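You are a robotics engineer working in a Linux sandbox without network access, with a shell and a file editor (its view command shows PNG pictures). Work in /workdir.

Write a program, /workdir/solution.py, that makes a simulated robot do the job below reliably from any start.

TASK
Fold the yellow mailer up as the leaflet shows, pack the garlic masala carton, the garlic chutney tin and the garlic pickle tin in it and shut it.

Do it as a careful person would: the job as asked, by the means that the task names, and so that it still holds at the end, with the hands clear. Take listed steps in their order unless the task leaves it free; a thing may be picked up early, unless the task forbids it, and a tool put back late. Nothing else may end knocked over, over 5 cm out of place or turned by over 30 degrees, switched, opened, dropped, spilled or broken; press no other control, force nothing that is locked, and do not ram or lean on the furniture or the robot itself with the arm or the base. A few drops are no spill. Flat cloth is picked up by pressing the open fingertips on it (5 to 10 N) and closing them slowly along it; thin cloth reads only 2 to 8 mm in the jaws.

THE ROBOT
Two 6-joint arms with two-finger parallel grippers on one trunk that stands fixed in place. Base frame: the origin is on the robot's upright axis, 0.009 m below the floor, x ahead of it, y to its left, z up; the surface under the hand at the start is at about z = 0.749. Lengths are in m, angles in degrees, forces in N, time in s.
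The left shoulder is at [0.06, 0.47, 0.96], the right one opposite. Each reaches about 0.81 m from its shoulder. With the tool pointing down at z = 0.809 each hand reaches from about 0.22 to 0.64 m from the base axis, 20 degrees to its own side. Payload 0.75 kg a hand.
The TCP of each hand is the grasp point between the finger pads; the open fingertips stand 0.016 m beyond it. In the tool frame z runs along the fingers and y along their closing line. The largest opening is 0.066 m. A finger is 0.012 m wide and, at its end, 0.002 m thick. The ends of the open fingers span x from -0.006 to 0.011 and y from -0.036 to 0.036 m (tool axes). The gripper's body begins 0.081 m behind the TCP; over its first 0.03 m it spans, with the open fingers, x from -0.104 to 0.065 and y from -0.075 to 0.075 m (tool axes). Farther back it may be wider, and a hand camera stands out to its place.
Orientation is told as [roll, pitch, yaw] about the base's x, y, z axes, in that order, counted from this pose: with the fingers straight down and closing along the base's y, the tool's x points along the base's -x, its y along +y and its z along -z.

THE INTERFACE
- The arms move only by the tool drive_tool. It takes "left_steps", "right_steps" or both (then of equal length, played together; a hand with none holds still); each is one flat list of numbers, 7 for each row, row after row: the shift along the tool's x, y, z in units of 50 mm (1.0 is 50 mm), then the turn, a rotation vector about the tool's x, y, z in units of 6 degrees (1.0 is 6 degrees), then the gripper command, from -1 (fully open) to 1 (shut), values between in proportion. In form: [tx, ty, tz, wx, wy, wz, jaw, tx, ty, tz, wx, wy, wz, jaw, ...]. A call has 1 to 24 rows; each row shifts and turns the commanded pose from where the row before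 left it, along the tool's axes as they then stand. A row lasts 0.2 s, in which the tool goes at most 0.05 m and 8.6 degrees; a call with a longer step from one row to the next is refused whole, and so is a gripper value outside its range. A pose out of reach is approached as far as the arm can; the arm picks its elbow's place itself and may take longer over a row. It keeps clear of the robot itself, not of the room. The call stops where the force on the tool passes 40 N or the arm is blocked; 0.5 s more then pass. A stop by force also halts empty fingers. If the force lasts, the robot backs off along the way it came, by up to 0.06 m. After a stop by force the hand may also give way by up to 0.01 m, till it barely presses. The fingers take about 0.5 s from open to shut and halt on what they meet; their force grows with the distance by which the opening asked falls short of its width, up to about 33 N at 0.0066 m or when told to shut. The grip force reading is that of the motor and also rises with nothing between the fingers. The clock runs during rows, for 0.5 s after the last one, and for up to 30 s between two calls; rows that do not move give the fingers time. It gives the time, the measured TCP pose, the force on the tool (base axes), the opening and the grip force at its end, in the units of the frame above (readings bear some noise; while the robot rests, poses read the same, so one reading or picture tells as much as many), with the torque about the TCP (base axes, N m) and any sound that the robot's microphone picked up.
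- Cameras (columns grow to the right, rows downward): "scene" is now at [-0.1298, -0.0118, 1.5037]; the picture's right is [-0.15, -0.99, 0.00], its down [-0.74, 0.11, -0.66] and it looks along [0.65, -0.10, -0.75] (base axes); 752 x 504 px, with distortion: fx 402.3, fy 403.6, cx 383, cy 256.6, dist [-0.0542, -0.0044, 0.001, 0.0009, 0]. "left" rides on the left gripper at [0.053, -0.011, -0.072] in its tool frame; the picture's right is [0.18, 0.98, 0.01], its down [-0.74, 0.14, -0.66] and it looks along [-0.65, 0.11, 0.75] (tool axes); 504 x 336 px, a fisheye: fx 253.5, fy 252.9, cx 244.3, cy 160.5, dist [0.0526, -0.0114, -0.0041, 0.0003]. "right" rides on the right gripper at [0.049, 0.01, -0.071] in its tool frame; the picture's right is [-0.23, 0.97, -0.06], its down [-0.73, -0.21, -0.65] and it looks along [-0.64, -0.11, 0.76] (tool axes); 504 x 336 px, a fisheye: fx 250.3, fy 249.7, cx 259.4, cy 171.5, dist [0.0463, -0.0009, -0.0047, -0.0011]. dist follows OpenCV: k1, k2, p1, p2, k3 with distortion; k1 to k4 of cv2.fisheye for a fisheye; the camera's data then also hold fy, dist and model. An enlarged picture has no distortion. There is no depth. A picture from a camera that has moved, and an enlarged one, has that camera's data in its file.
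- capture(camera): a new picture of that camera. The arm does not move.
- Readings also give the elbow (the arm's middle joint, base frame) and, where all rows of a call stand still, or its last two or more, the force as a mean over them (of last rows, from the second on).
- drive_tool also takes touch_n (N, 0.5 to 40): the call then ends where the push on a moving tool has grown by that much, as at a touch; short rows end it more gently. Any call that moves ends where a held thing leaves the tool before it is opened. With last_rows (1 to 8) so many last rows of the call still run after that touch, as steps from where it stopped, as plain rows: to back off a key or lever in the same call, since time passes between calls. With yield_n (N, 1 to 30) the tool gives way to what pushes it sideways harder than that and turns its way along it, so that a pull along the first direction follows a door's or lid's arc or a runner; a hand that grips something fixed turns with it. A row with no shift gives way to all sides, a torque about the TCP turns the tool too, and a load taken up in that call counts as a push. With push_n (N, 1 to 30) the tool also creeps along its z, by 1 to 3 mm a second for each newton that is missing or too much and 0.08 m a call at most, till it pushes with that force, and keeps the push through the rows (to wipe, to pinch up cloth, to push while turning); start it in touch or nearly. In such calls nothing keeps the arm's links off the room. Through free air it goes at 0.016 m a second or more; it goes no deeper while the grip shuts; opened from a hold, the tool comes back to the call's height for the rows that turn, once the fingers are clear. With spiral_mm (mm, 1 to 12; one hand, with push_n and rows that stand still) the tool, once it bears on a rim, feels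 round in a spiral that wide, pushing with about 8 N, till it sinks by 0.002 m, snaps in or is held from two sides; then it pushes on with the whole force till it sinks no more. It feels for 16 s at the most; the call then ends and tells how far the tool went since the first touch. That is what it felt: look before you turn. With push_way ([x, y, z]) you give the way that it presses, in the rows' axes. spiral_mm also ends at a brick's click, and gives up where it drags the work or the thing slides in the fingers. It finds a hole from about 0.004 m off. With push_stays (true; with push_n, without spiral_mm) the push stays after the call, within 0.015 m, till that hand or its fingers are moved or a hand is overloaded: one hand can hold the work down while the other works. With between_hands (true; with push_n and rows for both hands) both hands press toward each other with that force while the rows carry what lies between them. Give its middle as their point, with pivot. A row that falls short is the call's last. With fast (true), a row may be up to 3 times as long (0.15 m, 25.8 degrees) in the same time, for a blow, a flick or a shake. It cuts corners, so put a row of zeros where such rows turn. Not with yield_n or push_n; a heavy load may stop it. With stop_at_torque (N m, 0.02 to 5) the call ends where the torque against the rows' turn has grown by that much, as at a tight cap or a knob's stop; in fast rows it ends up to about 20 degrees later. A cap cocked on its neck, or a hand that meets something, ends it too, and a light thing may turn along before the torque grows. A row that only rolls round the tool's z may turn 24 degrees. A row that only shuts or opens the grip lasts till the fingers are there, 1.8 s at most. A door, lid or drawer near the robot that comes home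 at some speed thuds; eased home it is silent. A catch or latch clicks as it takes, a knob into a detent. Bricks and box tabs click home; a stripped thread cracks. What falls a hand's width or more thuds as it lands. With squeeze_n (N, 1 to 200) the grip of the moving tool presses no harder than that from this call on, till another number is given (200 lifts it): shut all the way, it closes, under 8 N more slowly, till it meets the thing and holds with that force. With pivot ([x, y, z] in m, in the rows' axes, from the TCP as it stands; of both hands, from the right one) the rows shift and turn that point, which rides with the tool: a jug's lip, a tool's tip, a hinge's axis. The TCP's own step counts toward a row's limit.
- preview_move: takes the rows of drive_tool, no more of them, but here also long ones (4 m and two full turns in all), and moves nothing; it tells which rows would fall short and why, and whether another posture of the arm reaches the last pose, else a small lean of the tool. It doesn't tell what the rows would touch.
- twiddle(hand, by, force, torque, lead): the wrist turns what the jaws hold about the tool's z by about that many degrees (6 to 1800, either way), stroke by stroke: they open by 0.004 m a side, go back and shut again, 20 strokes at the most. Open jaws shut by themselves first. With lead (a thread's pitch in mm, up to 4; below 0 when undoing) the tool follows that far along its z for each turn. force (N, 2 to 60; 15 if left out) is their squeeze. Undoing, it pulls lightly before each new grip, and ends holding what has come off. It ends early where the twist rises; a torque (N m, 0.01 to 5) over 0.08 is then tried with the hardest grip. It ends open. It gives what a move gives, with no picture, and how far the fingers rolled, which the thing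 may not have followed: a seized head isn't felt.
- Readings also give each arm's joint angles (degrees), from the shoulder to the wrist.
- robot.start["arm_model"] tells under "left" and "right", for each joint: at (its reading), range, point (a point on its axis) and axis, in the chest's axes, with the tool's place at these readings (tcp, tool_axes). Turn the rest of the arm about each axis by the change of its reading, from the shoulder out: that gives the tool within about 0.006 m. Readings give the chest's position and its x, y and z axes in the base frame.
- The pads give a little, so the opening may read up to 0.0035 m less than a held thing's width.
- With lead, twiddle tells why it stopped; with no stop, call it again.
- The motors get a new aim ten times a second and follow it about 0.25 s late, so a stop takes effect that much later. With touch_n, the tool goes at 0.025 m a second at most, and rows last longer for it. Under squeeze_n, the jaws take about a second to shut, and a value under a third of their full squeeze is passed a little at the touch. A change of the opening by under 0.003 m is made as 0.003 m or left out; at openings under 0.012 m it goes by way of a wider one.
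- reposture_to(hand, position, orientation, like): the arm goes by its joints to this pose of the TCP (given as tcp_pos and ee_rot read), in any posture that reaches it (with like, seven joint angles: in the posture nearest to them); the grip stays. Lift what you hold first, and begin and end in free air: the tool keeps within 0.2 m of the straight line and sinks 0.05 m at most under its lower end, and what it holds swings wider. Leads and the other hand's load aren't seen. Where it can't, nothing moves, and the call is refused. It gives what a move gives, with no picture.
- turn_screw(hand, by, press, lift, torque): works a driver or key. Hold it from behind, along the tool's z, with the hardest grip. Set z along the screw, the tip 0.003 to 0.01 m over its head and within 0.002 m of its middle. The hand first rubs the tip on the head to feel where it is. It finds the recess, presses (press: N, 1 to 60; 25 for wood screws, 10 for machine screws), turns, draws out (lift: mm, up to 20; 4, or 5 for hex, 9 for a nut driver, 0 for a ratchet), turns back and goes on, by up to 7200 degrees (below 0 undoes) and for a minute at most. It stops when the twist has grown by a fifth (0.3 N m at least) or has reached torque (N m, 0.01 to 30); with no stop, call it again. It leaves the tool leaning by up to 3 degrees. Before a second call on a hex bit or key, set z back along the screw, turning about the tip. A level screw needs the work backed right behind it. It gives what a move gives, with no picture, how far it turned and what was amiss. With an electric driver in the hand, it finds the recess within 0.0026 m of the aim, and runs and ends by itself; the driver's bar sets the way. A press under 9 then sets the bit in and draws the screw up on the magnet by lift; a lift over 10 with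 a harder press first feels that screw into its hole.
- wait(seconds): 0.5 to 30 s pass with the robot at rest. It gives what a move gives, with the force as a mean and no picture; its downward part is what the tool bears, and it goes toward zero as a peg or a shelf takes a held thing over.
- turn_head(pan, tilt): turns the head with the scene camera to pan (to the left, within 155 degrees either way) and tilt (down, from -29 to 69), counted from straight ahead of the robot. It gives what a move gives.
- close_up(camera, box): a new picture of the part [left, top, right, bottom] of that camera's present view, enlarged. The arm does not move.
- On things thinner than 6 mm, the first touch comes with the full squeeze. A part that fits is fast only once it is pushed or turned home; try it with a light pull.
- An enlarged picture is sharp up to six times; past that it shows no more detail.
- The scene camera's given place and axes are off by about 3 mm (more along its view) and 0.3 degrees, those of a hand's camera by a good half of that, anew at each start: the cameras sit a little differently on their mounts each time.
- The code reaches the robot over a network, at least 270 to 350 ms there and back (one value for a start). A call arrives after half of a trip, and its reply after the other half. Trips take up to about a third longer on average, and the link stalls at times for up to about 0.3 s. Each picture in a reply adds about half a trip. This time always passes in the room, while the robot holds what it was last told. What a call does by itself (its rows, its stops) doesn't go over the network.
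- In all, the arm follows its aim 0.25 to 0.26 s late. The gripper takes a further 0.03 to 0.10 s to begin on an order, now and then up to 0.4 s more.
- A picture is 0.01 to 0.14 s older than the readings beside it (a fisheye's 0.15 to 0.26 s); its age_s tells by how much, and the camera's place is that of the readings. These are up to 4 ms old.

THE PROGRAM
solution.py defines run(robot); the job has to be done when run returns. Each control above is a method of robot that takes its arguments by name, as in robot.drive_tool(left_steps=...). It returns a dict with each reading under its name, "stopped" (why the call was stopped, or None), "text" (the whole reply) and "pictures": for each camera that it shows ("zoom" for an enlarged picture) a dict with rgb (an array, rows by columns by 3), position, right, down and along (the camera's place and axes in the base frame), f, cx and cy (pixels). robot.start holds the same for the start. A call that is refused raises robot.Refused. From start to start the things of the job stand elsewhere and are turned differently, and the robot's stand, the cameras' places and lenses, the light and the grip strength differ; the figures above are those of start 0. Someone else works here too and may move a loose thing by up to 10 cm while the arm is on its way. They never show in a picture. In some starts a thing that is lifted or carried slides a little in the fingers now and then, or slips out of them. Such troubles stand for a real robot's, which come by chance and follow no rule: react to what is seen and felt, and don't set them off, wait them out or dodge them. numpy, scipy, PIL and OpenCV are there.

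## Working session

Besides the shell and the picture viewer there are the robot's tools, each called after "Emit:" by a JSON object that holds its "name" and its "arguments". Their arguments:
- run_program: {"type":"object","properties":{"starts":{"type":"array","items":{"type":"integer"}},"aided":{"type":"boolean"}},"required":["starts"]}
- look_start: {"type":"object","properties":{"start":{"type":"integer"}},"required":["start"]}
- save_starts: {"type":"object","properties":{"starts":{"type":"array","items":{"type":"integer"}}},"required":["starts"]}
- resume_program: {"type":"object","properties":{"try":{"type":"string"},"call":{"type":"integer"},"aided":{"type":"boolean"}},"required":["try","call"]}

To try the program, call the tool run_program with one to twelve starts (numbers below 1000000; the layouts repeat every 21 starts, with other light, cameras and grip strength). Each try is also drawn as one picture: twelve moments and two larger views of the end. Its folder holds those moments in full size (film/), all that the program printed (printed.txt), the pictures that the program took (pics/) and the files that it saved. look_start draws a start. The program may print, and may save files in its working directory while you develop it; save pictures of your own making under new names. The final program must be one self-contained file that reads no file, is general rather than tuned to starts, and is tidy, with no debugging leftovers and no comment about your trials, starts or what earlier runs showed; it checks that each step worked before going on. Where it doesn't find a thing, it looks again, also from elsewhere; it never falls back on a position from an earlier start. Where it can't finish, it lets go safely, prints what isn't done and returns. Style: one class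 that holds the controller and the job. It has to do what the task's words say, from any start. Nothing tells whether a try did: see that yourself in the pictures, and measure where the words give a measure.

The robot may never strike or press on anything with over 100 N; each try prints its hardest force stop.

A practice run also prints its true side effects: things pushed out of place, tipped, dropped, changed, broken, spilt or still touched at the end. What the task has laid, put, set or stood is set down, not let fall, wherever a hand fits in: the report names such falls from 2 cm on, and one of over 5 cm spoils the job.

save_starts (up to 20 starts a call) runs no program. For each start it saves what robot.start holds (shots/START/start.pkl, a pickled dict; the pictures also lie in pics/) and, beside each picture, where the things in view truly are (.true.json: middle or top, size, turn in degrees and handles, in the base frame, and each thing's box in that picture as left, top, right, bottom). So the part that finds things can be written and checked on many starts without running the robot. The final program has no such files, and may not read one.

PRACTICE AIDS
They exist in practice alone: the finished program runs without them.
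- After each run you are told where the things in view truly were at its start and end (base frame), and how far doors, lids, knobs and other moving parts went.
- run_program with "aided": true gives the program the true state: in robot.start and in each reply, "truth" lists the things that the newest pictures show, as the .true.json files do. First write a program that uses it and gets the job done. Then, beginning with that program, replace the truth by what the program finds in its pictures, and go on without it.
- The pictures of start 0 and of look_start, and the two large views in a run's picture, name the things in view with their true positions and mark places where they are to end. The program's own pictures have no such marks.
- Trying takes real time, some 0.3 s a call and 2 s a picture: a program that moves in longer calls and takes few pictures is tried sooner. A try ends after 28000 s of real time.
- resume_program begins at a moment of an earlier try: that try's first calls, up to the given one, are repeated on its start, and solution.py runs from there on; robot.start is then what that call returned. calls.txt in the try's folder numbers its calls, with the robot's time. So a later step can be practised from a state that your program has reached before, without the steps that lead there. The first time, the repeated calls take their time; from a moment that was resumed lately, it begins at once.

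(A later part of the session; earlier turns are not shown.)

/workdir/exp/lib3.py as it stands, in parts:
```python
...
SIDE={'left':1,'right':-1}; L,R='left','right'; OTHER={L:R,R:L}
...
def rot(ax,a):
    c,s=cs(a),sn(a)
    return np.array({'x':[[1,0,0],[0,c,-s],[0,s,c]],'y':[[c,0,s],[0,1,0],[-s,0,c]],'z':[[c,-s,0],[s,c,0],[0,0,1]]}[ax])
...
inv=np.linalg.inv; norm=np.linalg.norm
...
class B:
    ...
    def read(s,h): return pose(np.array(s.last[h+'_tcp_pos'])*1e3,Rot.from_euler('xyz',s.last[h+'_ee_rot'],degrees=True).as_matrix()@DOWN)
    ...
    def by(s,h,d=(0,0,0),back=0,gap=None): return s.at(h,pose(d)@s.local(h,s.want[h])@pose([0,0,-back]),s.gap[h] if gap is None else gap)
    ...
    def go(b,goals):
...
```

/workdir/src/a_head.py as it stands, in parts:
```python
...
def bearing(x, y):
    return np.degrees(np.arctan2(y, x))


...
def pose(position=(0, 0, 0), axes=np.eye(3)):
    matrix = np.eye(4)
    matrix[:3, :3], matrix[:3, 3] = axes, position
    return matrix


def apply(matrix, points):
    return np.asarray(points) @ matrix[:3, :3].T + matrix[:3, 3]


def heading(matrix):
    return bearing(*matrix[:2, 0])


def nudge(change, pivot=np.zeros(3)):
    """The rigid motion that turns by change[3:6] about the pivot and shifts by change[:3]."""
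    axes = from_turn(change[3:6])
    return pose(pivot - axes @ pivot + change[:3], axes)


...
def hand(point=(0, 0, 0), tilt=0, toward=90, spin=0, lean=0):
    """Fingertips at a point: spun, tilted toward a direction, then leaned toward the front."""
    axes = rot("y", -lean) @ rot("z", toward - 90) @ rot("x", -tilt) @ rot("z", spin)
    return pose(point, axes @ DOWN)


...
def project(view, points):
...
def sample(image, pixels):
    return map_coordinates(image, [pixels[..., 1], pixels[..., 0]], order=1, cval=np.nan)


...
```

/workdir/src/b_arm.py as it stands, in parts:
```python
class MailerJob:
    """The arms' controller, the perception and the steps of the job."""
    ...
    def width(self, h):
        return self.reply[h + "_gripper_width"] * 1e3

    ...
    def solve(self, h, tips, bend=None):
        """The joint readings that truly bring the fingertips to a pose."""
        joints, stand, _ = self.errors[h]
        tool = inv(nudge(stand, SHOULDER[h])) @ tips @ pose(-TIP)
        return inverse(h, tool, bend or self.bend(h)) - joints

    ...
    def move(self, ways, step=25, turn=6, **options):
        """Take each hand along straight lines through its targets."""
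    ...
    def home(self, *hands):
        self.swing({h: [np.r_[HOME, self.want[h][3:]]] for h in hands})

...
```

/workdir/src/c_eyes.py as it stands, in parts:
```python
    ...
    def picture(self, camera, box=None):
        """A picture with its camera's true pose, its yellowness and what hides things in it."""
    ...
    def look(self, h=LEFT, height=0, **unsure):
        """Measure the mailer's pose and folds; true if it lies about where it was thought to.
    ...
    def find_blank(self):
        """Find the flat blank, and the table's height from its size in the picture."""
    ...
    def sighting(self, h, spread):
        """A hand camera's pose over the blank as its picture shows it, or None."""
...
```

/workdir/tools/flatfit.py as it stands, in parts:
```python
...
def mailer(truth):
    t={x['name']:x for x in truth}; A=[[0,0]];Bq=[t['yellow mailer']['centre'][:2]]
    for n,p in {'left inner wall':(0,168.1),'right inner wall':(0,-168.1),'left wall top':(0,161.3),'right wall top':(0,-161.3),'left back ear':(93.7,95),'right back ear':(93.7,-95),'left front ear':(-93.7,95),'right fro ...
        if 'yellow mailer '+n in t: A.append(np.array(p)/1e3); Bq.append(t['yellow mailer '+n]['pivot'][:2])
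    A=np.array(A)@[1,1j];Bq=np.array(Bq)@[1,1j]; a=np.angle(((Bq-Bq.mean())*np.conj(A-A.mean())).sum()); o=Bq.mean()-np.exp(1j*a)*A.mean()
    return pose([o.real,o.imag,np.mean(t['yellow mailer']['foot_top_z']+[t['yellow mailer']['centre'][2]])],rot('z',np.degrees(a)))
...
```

```bash
cd /workdir && cat > src/d_goods.py <<'E'
    # ------------------------------------------------------------------ the table and the goods

    def blobs(self, view, mask, centre, half, height):
        """Convex outlines and areas of the mask's patches, as they lie on a level plane."""
        cell = max(half) / 200
        axes = [np.arange(c - r, c + r, cell) for c, r in zip(centre, half)]
        places = np.stack(np.meshgrid(*axes, self.mailer[2, 3] + height), -1)[:, :, 0]
        above = np.uint8(np.nan_to_num(sample(np.float32(mask), project(view, places))) > 0.5)
        above = cv2.morphologyEx(above, cv2.MORPH_CLOSE, np.ones((int(3 / cell) * 2 + 1,) * 2))
        above = cv2.morphologyEx(above, cv2.MORPH_OPEN, np.ones((int(4 / cell) * 2 + 1,) * 2))
        contours = cv2.findContours(above, cv2.RETR_EXTERNAL, cv2.CHAIN_APPROX_SIMPLE)[0]
        return [(places[tuple(cv2.convexHull(contour)[:, 0].T[::-1])],
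                 cv2.contourArea(contour) * cell ** 2) for contour in contours]

    def find_table(self):
        """Find the leaflet's foot. The table runs along it and at least as near as the blank."""
        white, centre = self.scene["rgb"].min(2), self.mailer[:3, 3]
        fan = centre + [rot("z", a) @ [r, 0, 0] for a in range(-50, 51) for r in range(330, 560, 10)]
        shades = sample(np.float32(white), project(self.scene, fan))
        mask = white > np.nanpercentile(shades, [15, 97]).mean()
        feet = [(norm(b - a), (a + b) / 2, bearing(*(rot("z", 90) @ (b - a))[:2]))
                for hull, area in self.blobs(self.scene, mask, centre[:2] + [400, 0], (250, 450), 0)
                for a, b in zip(hull, np.roll(hull, -1, 0)) if area > 15000]
        feet = [foot for foot in feet if abs(foot[2]) < 45 and norm(foot[1] - centre) < 560]
        direction = heading(self.mailer)
        if feet:
            _, middle, direction = max(feet, key=lambda foot: foot[0])
            self.leaflet = pose(middle, rot("z", direction))
        square = pose(centre, rot("z", direction))
        blank = apply(inv(square) @ self.mailer, self.points)
        self.table = square @ pose((blank[:, 0].min(), 0, 0))

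    def work_place(self, h, x, y, yaw, flat=False):
        """A pose for the mailer near the wished one, on the table and short of the leaflet."""
        place = pose((x, y * SIDE[h], self.mailer[2, 3]), rot("z", yaw * SIDE[h]))
        bearers = [(x, y * side, 0) for x, y in ((-70, 100), (-10, 240)) for side in (1, -1)]
        shift = max(0, -apply(inv(self.table) @ place, bearers)[:, 0].min())
        if flat and self.leaflet is not None:
            shift = min(shift, -apply(inv(self.leaflet) @ place, self.points)[:, 0].max() - 12)
        return pose(self.table[:3, 0] * shift) @ place

    def spot(self, name, view, centre, half):
        """Note a good's place, direction and size, if the picture shows it in that area."""
        channel, height = GOODS[name][:2]
        rgb = cv2.GaussianBlur(np.float32(view["rgb"]), (0, 0), 0.8) + 8
        tint = np.log(rgb[..., channel] / np.delete(rgb, channel, 2).max(2))
        level = 0.27 if channel else np.median(tint[tint > 0.1]) + 0.42
        eye, found = view["pose"][:3, 3], []
        for hull, area in self.blobs(view, tint > level, centre, half, height - 1.5):
            foot = eye + (hull - eye) * (1 + height / (eye[2] - hull[0, 2]))
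            size, both = cv2.intersectConvexConvex(np.float32(hull[:, :2]), np.float32(foot[:, :2]))
            if size > 400 and area < 8000:
                middle, sides, yaw = cv2.minAreaRect(both)
                if min(sides) > 14 and max(sides) < 100:
                    found.append((sample(tint, project(view, (hull + 3 * hull.mean(0)) / 4)).max(),
                                  middle, yaw + 90 * (sides[0] < sides[1]), sorted(sides)))
        if found:
            _, middle, yaw, sides = max(found)
            self.goods[name] = pose((*middle, self.mailer[2, 3] - 1.5), rot("z", yaw)), sides
        return bool(found)

    def find_goods(self, *names):
        """Look for goods with the head's camera, then with the hands' along the deck."""
        view = self.picture("scene")
        missing = [name for name in names if not self.spot(name, view, (480, 0), (300, 600))]
        for y in (400, 200):
            for h in SIDE:
                if missing:
                    above = hand((320, y, self.mailer[2, 3] + 270), spin=-170, lean=25)
                    self.go(h, self.at(h, above, OPEN, mailer=np.eye(4)))
                    view = self.picture(h)
                    missing = [name for name in missing
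                               if not self.spot(name, view, (300, y * SIDE[h]), (200, 220))]
                    self.home(h)
        if missing:
            raise RuntimeError(f"the {missing[0]} is not to be seen")

    def grasp(self, place, sides, leans):
        """The most comfortable grasp of a good: its margin, the hand and the fingertips' pose."""
        options = []
        h = LEFT if place[1, 3] > 0 else RIGHT
        for lean in leans:
            for yaw in range(0, 360, 180 if sides[1] > 1.25 * sides[0] else 20):
                tips = place @ pose(axes=rot("z", yaw)) @ hand((0, 0, 9), spin=180, lean=lean)
                margin = self.margin(h, tips)
                ease = min(margin, 12) - abs(lean) / 10 - abs(self.solve(h, tips, 1)[5] + 70) / 60
                options.append((ease, margin, h, tips))
        return max(options, key=lambda option: option[0])[1:]

    def take(self, name, leans):
        """Pick a good up across its width, aiming by the hand's camera; gives the hand."""
        for _ in range(8):
            place, sides = self.goods[name]
            margin, h, tips = self.grasp(place, sides, leans)
            if margin < 1:
                self.rake(h, name)
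                continue
            self.go(h, (pose((0, 0, 50)) @ tips @ pose((10, 0, -60)), OPEN))
            for _ in range(4):
                self.move({h: (tips @ pose((10, 0, -60)), OPEN, np.zeros(3))}, free=True)
                last = self.goods[name][0]
                if not self.spot(name, self.picture(h), last[:2, 3], (140, 140)):
                    break
                now, sides = self.goods[name]
                twist = ((heading(now) - heading(last) + 90) % 180 - 90) * (sides[1] > 1.25 * sides[0])
                tips = nudge(np.r_[(now - last)[:3, 3], 0, 0, twist], last[:3, 3]) @ tips
                if self.margin(h, tips) < -2:
                    break
                if norm((now - last)[:3, 3]) < 8 and abs(twist) < 12:
                    self.move({h: (tips @ pose((0, 0, -26)), OPEN, np.zeros(3))}, free=True)
                    self.move({h: (tips, OPEN, np.zeros(3))}, step=9)
                    self.move({h: self.by(h, gap=0)}, still=3, squeeze_n=12)
                    if self.width(h) > 12:
                        return h
                    self.move({h: self.by(h, gap=OPEN)}, still=2)
            self.move({h: self.by(h, (0, 0, 60))})
            self.home(h)
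            self.find_goods(name)
        raise RuntimeError(f"the {name} cannot be picked up")

    def rake(self, h, name):
        """Draw a good that is too far off to be grasped toward the arm's shoulder."""
        place = self.goods[name][0][:3, 3]
        outward = pose(place, rot("z", bearing(*(place - SHOULDER[h])[:2])))
        way = [(outward @ hand((x, 0, z), lean=50), 36, np.zeros(3))
               for x, z in ((20, 100), (62, 45), (62, 9), (-20, 9), (-10, 9), (-10, 100))]
        if self.margin(h, way[2][0], 36) < -2:
            raise RuntimeError(f"the {name} is out of reach")
        self.go(h, way[0])
        self.move({h: way[1:]}, step=12)
        self.home(h)
        self.find_goods(name)

    def put_down(self, h):
        """Open the fingers a little and draw them off the good."""
        self.move({h: self.by(h, gap=min(OPEN, self.width(h) + 7))}, still=3)
        self.move({h: self.by(h, (0, 0, 30))}, step=8, squeeze_n=200)

    def clear_table(self, places):
        """Set the goods aside that lie where the mailer or the hands are going to be."""
        def clear(point, room):
            local = np.array([apply(inv(place), point) for place, _ in places])
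            lengths = np.array([length for _, length in places])
            x, y = local[:, 0] - room, abs(local[:, 1]) - room
            return not ((x < 190) & (y < 320) | (x < lengths) & (y < 145)).any()

        def handy(place, name):
            return self.grasp(place, self.goods[name][1], GOODS[name][3:])[0] > 5

        grid = np.array([(x, y, self.mailer[2, 3] - 1.5)
                         for x in range(280, 660, 20) for y in range(-520, 521, 20)])
        x, y, _ = apply(inv(self.table), grid).T
        grid = np.array([point for point in grid[(x > 45) & (abs(y) < 490)] if clear(point, 50)])
        for name in [*GOODS] * 3:
            place = self.goods[name][0]
            if clear(place[:3, 3], 35) and handy(place, name):
                continue
            h = self.take(name, (0, -15, -30, -45, 20))
            place, grip = self.goods[name][0], self.tips(h)
            others = [good[0][:3, 3] for other, good in self.goods.items() if other != name]
            for point in grid[np.argsort(norm(grid - place[:3, 3], axis=1))]:
                swing = np.subtract(*[bearing(*(p - SHOULDER[h])[:2]) for p in (point, place[:3, 3])])
                motion = nudge(np.r_[point - place[:3, 3], 0, 0, swing], place[:3, 3])
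                if (norm(others - point, axis=1).min() > 105 and handy(motion @ place, name)
                        and self.margin(h, motion @ grip) > 5):
                    break
            else:
                raise RuntimeError(f"there is no room to set the {name} aside")
            self.move({h: [(pose((0, 0, 36)) @ tips, 0, np.zeros(3)) for tips in (grip, motion @ grip)]},
                      step=18, free=True)
            if self.width(h) > 12:
                self.move({h: self.by(h, (0, 0, -37))}, step=8)
                self.put_down(h)
            self.move({h: self.by(h, (0, 0, 60))})
            self.home(h)
            self.find_goods(name)

    def pack(self, name):
        """Set a good down at its place in the tray, where the wings and the flap will miss it."""
        _, _, (x, y), lean = GOODS[name]
        for _ in range(4):
            self.find_goods(name)
            if (abs(apply(inv(self.mailer), self.goods[name][0][:3, 3]))[:2] < [55, 80]).all():
                return
            h = self.take(name, [lean])
            half = self.width(h) / 2 + 1

            def at(x, y, z):
                return self.mailer @ hand((x, y, z + 10.5), spin=180, lean=lean), 0, np.zeros(3)

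            self.move({h: self.by(h, (0, 0, 90))})
            self.swing({h: [self.solve(h, at(-25, 200 * SIDE[h], 88)[0])]})
            self.look()
            across = np.sign(y) * (58 - half)
            land, stay = {1: (52 - half, 60 - half), 0: (4, 4), -1: (half - 58, half - 51)}[
                round(x / 30)]
            if self.width(h) > 12:
                self.move({h: [at(-20, across, 85), at(np.clip(land, -20, 12), across, 70),
                               at(land, across, 33)]}, step=18, free=True)
            if self.width(h) > 12:
                self.move({h: [at(land, across, -1), at(stay, across, -1)]}, step=5)
                self.put_down(h)
            self.move({h: [self.by(h, (-12, 0, 65)), self.by(h, (-20, 170, 80))]})
            self.home(h)
            self.look()
        raise RuntimeError(f"the {name} is not in the mailer")

E
cat > /tmp/t2.py <<'E'
import sys,pickle,json,time
exec(''.join(open(f'/workdir/src/{n}.py').read() for n in('a_head','b_arm','c_eyes','d_goods')))
np.set_printoptions(precision=0,suppress=True,linewidth=200)
class R:
    def __init__(s,i): s.start=pickle.load(open(f'/workdir/shots/{i}/start.pkl','rb'))
    def turn_head(s,**k): return s.start
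    def capture(s,camera): return s.start
    def close_up(s,camera,box): return {'pictures':{'zoom':s.start['pictures'][camera]}}
out={}
for i in range(20):
    j=MailerJob(R(i)); j.find_blank(); T={t['name']:t for t in json.load(open(f'/workdir/shots/{i}/pics/000_scene.true.json'))['things']}
    e=j.scene['pose'][:3,3]; z=T['yellow mailer']['centre'][2]*1e3; j.mailer[:3,3]=e+(j.mailer[:3,3]-e)*(z-e[2])/(j.mailer[2,3]-e[2])
    j.find_table(); o=[]; V=[j.scene]
    for h in SIDE:
        s=j.sighting(h,(20,8)); V.append({**s['view'],'pose':s['tool']@s['mount']})
    for n in GOODS:
        t=T['garlic '+n]; o.append('|'+n[0])
        for k,v in enumerate(V):
            if j.spot(n,v,*(((480,0),(300,600)) if k==0 else (np.array(t['centre'][:2])*1e3,(140,140)))):
                p,s=j.goods[n]; o.append('slr'[k]+str(np.r_[p[:2,3]-np.array(t['centre'][:2])*1e3,s-np.sort(t['size'][:2])*1e3,[(heading(p)-t['yaw']+90)%180-90] if 'car' in n else []].round().astype(int)))
    print(i,j.leaflet is not None and (j.leaflet[:2,3].astype(int).tolist(),round(heading(j.leaflet))),*o)
    out[i]=dict(mailer=j.mailer,leaflet=j.leaflet,table=j.table,scene={k:v for k,v in j.scene.items() if k!='rgb'},goods={n:(pose([*np.array(T['garlic '+n]['centre'][:2])*1e3,z-1.5],rot('z',T['garlic '+n]['yaw'])),np.sort(T['garlic '+n]['size'][:2])*1e3) for n in GOODS})
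pickle.dump(out,open('/workdir/tools/layouts.pkl','wb'))
E
export OMP_NUM_THREADS=1; python /tmp/t2.py | sed 's/  */ /g; s/\[ /[/g'
```

```text
0 ([772, -162], -19) |p s[2 2 -12 -5] |c s[-12 -7 -36 -15] l[0 2 -11 -6] |m s[0 2 -2 -4 -1] l[-18 22 -26 -28 84] r[1 4 -1 0 -1]
1 ([691, -117], 6) |p s[10 -1 -12 -9] r[5 3 -9 -6] |c s[2 6 -8 -7] l[1 -1 -13 -11] |m s[6 0 -1 2 -1] r[5 2 1 1 0]
2 ([684, -66], 14) |p s[-4 1 -6 -5] |c l[-8 4 -21 -6] |m s[0 0 -4 -4 0] l[-3 5 -9 -5 2] r[1 -1 0 1 0]
3 ([656, -38], -15) |p s[-3 4 -13 -10] r[-2 4 -8 -8] |c s[-3 4 -17 -11] l[0 6 -15 -14] r[-2 4 -9 -7] |m s[-5 0 0 -2 -1] l[-7 2 4 4 0]
4 ([648, 178], 1) |p s[4 0 -4 -4] l[15 4 -19 0] r[4 -2 -5 -1] |c s[-5 -12 -41 -18] r[8 0 -5 -5] |m s[8 1 -1 -3 -1] r[7 2 0 -1 -1]
5 ([669, -234], -37) |p |c l[7 -6 -17 -7] |m r[7 0 -4 -2 1]
6 ([622, 299], 20) |p s[6 -3 -8 -7] l[3 1 -10 -6] r[4 -1 -5 -5] |c s[0 -2 -10 -8] l[-1 -2 -5 -4] |m s[6 -1 1 3 4] l[0 2 1 -3 1] r[3 0 1 2 1]
7 ([697, 32], 18) |p s[-9 1 -25 -7] l[-3 0 -2 -2] |c s[3 -2 -10 -8] l[1 2 -8 -5] r[0 1 -6 -4] |m s[3 -4 3 -3 5] r[2 0 1 1 0]
8 False |p s[-8 -4 -23 -6] l[-4 -14 -32 -13] |c s[0 3 -18 -11] r[-1 5 -14 -8] |m r[-3 3 0 -1 1]
9 ([637, 273], 8) |p s[5 0 -11 -8] l[5 -2 -7 -1] |c s[-1 -2 -9 -7] r[0 1 -8 -6] |m s[0 -3 0 3 1] l[-1 0 2 2 -1] r[-1 0 2 3 0]
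10 ([640, 131], 7) |p r[1 2 -4 -3] |c s[-1 0 -16 -11] r[0 2 -8 -7] |m s[1 2 -7 -3 0] l[2 1 3 2 0]
11 ([692, 57], -6) |p s[4 8 -8 -6] r[0 10 -4 -4] |c s[2 9 -11 -10] r[3 9 -6 -5] |m s[3 9 2 -1 -2] l[2 8 0 2 -1]
12 ([645, -135], -5) |p s[2 2 -13 -11] r[0 5 -7 -3] |c s[2 7 -10 -10] l[-1 2 -6 -5] |m s[2 3 2 1 0] r[-1 0 -8 1 5]
13 False |p s[-12 6 -23 -9] r[-6 2 -14 -3] |c r[3 3 -6 -4] |m s[-4 2 -3 -2 1] l[-4 2 2 -1 0] r[-18 -26 -26 -28 90]
14 ([642, -31], 8) |p |c |m s[-1 1 -3 -3 1] l[-2 1 -1 -1 1]
15 ([691, 13], -2) |p s[-10 8 -24 -6] r[-11 11 -22 -3] |c s[-8 4 -9 -7] l[-9 2 -7 -7] |m s[-6 3 -3 0 0] r[5 19 -5 -30 -89]
16 ([658, -18], 10) |p r[-2 4 -6 -5] |c s[-1 6 -13 -8] l[-3 9 -10 -9] r[-3 6 -6 -5] |m s[-1 7 1 2 -1] l[-3 5 1 1 -1]
17 ([614, -70], -6) |p s[-3 4 -7 -7] l[-1 5 -8 -7] r[-1 4 -5 -4] |c s[-2 4 -7 -7] r[0 5 -4 -3] |m s[-3 1 -3 -1 -1]
18 ([690, -78], 12) |p s[0 9 -9 -9] l[-2 7 -4 -4] |c s[0 7 -11 -11] r[-1 7 -8 -6] |m s[1 8 2 4 -1] r[-1 8 1 1 1]
19 ([706, -17], -6) |p s[4 -6 -5 -5] l[3 -2 -8 -6] r[2 -2 -5 -5] |c s[3 -4 -12 -9] r[-1 0 -9 -6] |m s[-17 -10 -14 -25 79] l[4 -8 -8 4 -1]
```

```bash
cd /workdir && python - <<'E'
s=open('src/d_goods.py').read()
a=s.index('    def blobs'); b=s.index('    def work_place')
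s=s[:a]+'''    def from_above(self, view, image, centre, half, height):
        """An image of the view, laid on a level plane, and the places of its cells."""
        axes = [np.arange(c - r, c + r, max(half) / 200) for c, r in zip(centre, half)]
        places = np.stack(np.meshgrid(*axes, self.mailer[2, 3] + height), -1)[:, :, 0]
        return sample(np.float32(image), project(view, places)), places

    @staticmethod
    def patches(mask, places):
        """Convex outlines and areas of the patches of a mask from above."""
        cell, mask = places[0, 1, 0] - places[0, 0, 0], np.uint8(mask)
        for kind, size in ((cv2.MORPH_CLOSE, 3), (cv2.MORPH_OPEN, 4)):
            mask = cv2.morphologyEx(mask, kind, np.ones((int(size / cell) * 2 + 1,) * 2))
        contours = cv2.findContours(mask, cv2.RETR_EXTERNAL, cv2.CHAIN_APPROX_SIMPLE)[0]
        return [(places[tuple(cv2.convexHull(contour)[:, 0].T[::-1])],
                 cv2.contourArea(contour) * cell ** 2) for contour in contours]

    def find_table(self):
        """The table runs along its wood's grain and comes at least as near as the blank."""
        red, _ = self.from_above(self.scene, self.scene["rgb"][..., 0], (480, 0), (220, 480), 0)
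        dy, dx = np.gradient(cv2.GaussianBlur(np.log(np.nan_to_num(red) + 10), (0, 0), 1.5))
        grain = cv2.blur(np.dstack([dx * dx - dy * dy, 2 * dx * dy]), (21, 21))
        votes, bins = np.histogram(bearing(grain[..., 0], grain[..., 1]) / 2, 50, (-50, 50))
        square = pose(self.mailer[:3, 3], rot("z", bins[votes.argmax()] + 1))
        blank = apply(inv(square) @ self.mailer, self.points)
        self.table = square @ pose((blank[:, 0].min(), 0, 0))

    def find_leaflet(self):
        """The leaflet's foot is the long near edge of the white patch behind the blank."""
        centre = self.mailer[:3, 3]
        white, places = self.from_above(self.scene, self.scene["rgb"].min(2),
                                        centre[:2] + [400, 0], (250, 480), 0)
        behind = abs(norm(places - centre, axis=2) - 445) < 115
        mask = white > np.nanpercentile(white[behind], [15, 97]).mean()
        feet = [(norm(b - a), (a + b) / 2, bearing(*(rot("z", 90) @ (b - a))[:2]))
                for hull, area in self.patches(mask, places) if area > 15000
                for a, b in zip(hull, np.roll(hull, -1, 0))]
        feet = [foot for foot in feet if abs(foot[2]) < 50 and norm(foot[1] - centre) < 560]
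        if feet:
            _, middle, direction = max(feet, key=lambda foot: foot[0])
            self.leaflet = pose(middle, rot("z", direction))

'''+s[b:]
a=s.index('        level = 0.27'); b=s.index('        if found:\n')
s=s[:a]+'''        tint, places = self.from_above(view, tint, centre, half, height - 1.5)
        if channel == 0:  # wood is reddish itself
            tint -= np.median(tint[tint > 0.1]) + 0.25
        eye, found = view["pose"][:3, 3], []
        for level in (0, 0.12, 0.25):
            for hull, area in self.patches(tint > level, places):
                foot = eye + (hull - eye) * (1 + height / (eye[2] - hull[0, 2]))
                size, both = cv2.intersectConvexConvex(*np.float32([hull, foot])[..., :2])
                if size > 400 and area < 8000:
                    middle, sides, yaw = cv2.minAreaRect(both)
                    colour = np.nanpercentile(tint[norm(places[..., :2] - middle, axis=2) < 22], 85)
                    if min(sides) > 14 and max(sides) < 100 and colour > max(0.22, level + 0.12):
                        found.append((colour - level / 2, middle,
                                      yaw + 90 * (sides[0] < sides[1]), sorted(sides)))
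'''+s[b:]
open('src/d_goods.py','w').write(s)
s=open('/tmp/t2.py').read().replace("print(i,j.leaf","print(i,round(heading(j.table)),j.leaf"); open('/tmp/t2.py','w').write(s)
E
export OMP_NUM_THREADS=1; python /tmp/t2.py | sed 's/  */ /g; s/\[ /[/g'
```

```text
Traceback (most recent call last):
  File "/tmp/t2.py", line 19, in <module>
    if j.spot(n,v,*(((480,0),(300,600)) if k==0 else (np.array(t['centre'][:2])*1e3,(140,140)))):
       ~~~~~~^^^^^^^^^^^^^^^^^^^^^^^^^^^^^^^^^^^^^^^^^^^^^^^^^^^^^^^^^^^^^^^^^^^^^^^^^^^^^^^^^^^
  File "<string>", line 740, in spot
cv2.error: OpenCV(4.12.0) /io/opencv/modules/imgproc/src/geometry.cpp:508: error: (-215:Assertion failed) n >= 0 && m >= 0 in function 'intersectConvexConvex'
```

```bash
cd /workdir && sed -i 's/\*np.float32(\[hull, foot\])\[..., :2\])/*np.float32([hull[:, :2], foot[:, :2]]))/' src/d_goods.py; sed -i 's/j.find_table();/j.find_table(); j.find_leaflet();/' /tmp/t2.py
export OMP_NUM_THREADS=1; python /tmp/t2.py | sed 's/  */ /g; s/\[ /[/g'
```

```text
0 -9 ([765, -186], -19) |p s[2 2 -6 -5] |c s[-8 -5 -20 -9] l[0 1 -3 -1] |m s[-20 11 -22 -19 -49] l[-14 23 -17 -22 69] r[1 4 1 1 -1]
1 5 ([703, -223], 7) |p s[10 0 -6 -3] r[5 4 -4 -2] |c s[4 4 0 1] l[1 1 -6 -3] |m s[6 0 3 4 1] r[5 2 2 2 0]
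2 5 ([659, 36], 14) |p s[-2 3 -3 -2] |c s[1 -1 -6 -5] l[-2 1 -3 -2] r[1 0 -2 0] |m s[-18 2 -13 -37 90] r[1 -2 2 3 0]
3 -3 ([647, -75], -15) |p s[-1 4 -7 -6] r[-2 4 -6 -3] |c s[-2 2 -8 -8] l[1 5 -11 -10] r[-2 3 -5 -3] |m s[-5 0 2 1 -1] l[-7 2 3 2 1]
4 9 ([649, 181], 1) |p s[6 0 2 5] l[15 4 -19 3] r[5 -2 1 4] |c s[6 -1 -7 3] r[8 0 -1 0] |m s[8 0 5 0 -1] r[8 2 2 1 -1]
5 -31 ([670, -235], -37) |p s[8 -4 -7 -3] |c l[8 -5 -10 -2] |m
6 13 ([630, 281], 20) |p s[6 -5 -4 -2] l[4 1 -5 -4] r[4 -1 -3 -2] |c s[0 -3 -4 -2] l[-1 -3 -3 1] |m l[0 2 5 0 1] r[3 1 3 4 1]
7 19 ([707, 5], 18) |p s[0 2 -2 -2] l[-2 0 0 1] |c s[3 -2 -4 -2] l[1 2 -2 0] r[0 1 -1 -1] |m s[4 -4 6 3 5] r[2 0 2 3 0]
8 37 False |p s[-1 0 -8 -5] l[0 -8 -18 -4] |c s[1 2 -9 -5] r[2 7 -11 -3] |m
9 17 ([628, 342], 8) |p s[7 0 -2 -1] l[4 0 -2 1] |c s[1 -2 -4 -3] l[2 12 -27 -4] r[0 1 -5 -1] |m s[1 -3 5 8 0] l[-1 0 5 5 0] r[-1 0 4 4 0]
10 7 ([629, 227], 7) |p s[4 -1 -3 -3] l[1 1 -3 -2] r[1 2 -1 0] |c s[2 2 -6 -2] l[-1 4 -8 -7] r[0 2 -4 -3] |m l[2 1 4 3 0]
11 9 ([693, 46], -5) |p s[3 10 -2 1] r[0 10 -1 0] |c s[4 9 -3 -1] r[3 9 -2 -1] |m s[-18 -3 -26 -27 -89] l[2 8 1 3 0]
12 5 ([645, -133], -8) |p s[2 4 -8 -6] r[0 5 -3 -2] |c s[2 7 -4 -3] l[-2 3 -2 -2] |m s[2 4 4 7 5] r[-1 0 -5 3 5]
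13 17 False |p s[-5 4 -4 -2] r[0 3 -2 1] |c s[-8 21 -35 -12] r[3 2 -1 2] |m l[-4 2 3 0 0] r[-10 -26 -13 -21 -62]
14 3 ([646, -47], 8) |p s[-2 3 -3 0] r[-3 4 -2 -1] |c s[15 2 -38 -14] |m l[-1 1 2 3 1]
15 1 ([692, -4], -2) |p s[-7 -1 -4 -1] r[-6 3 -3 -1] |c s[-7 2 0 2] l[-8 2 -2 -2] |m r[6 19 -3 -27 -89]
16 13 ([643, 96], 8) |p s[-5 -1 -17 -4] r[-1 4 -2 -1] |c s[-2 4 -5 -4] l[-4 10 -5 -3] r[-3 6 -3 -2] |m s[-26 -9 -34 -33 -89] l[-3 5 3 3 0]
17 15 ([612, -99], -6) |p s[-1 4 -7 -4] l[-1 5 -2 -1] r[-1 4 -2 -2] |c s[-2 3 -4 -1] r[0 5 -1 1] |m
18 13 ([723, 49], -45) |p s[2 8 -6 -3] l[-1 7 -1 0] |c s[0 7 -5 -5] r[-1 7 -4 -2] |m s[1 8 6 7 0] r[-1 8 3 3 0]
19 -1 ([782, 110], -47) |p s[2 -6 -5 -2] l[3 -2 -4 -3] r[2 -2 -3 -2] |c s[4 -4 -3 -3] l[-14 -5 -32 -10] r[0 0 -2 -2] |m s[-22 -14 -31 -33 -89] l[-22 -20 -28 -39 -90]
numpy/_core/fromnumeric.py:3860: RuntimeWarning: Mean of empty slice.
  return _methods._mean(a, axis=axis, dtype=dtype,
numpy/_core/_methods.py:144: RuntimeWarning: invalid value encountered in divide
  ret = ret.dtype.type(ret / rcount)
```

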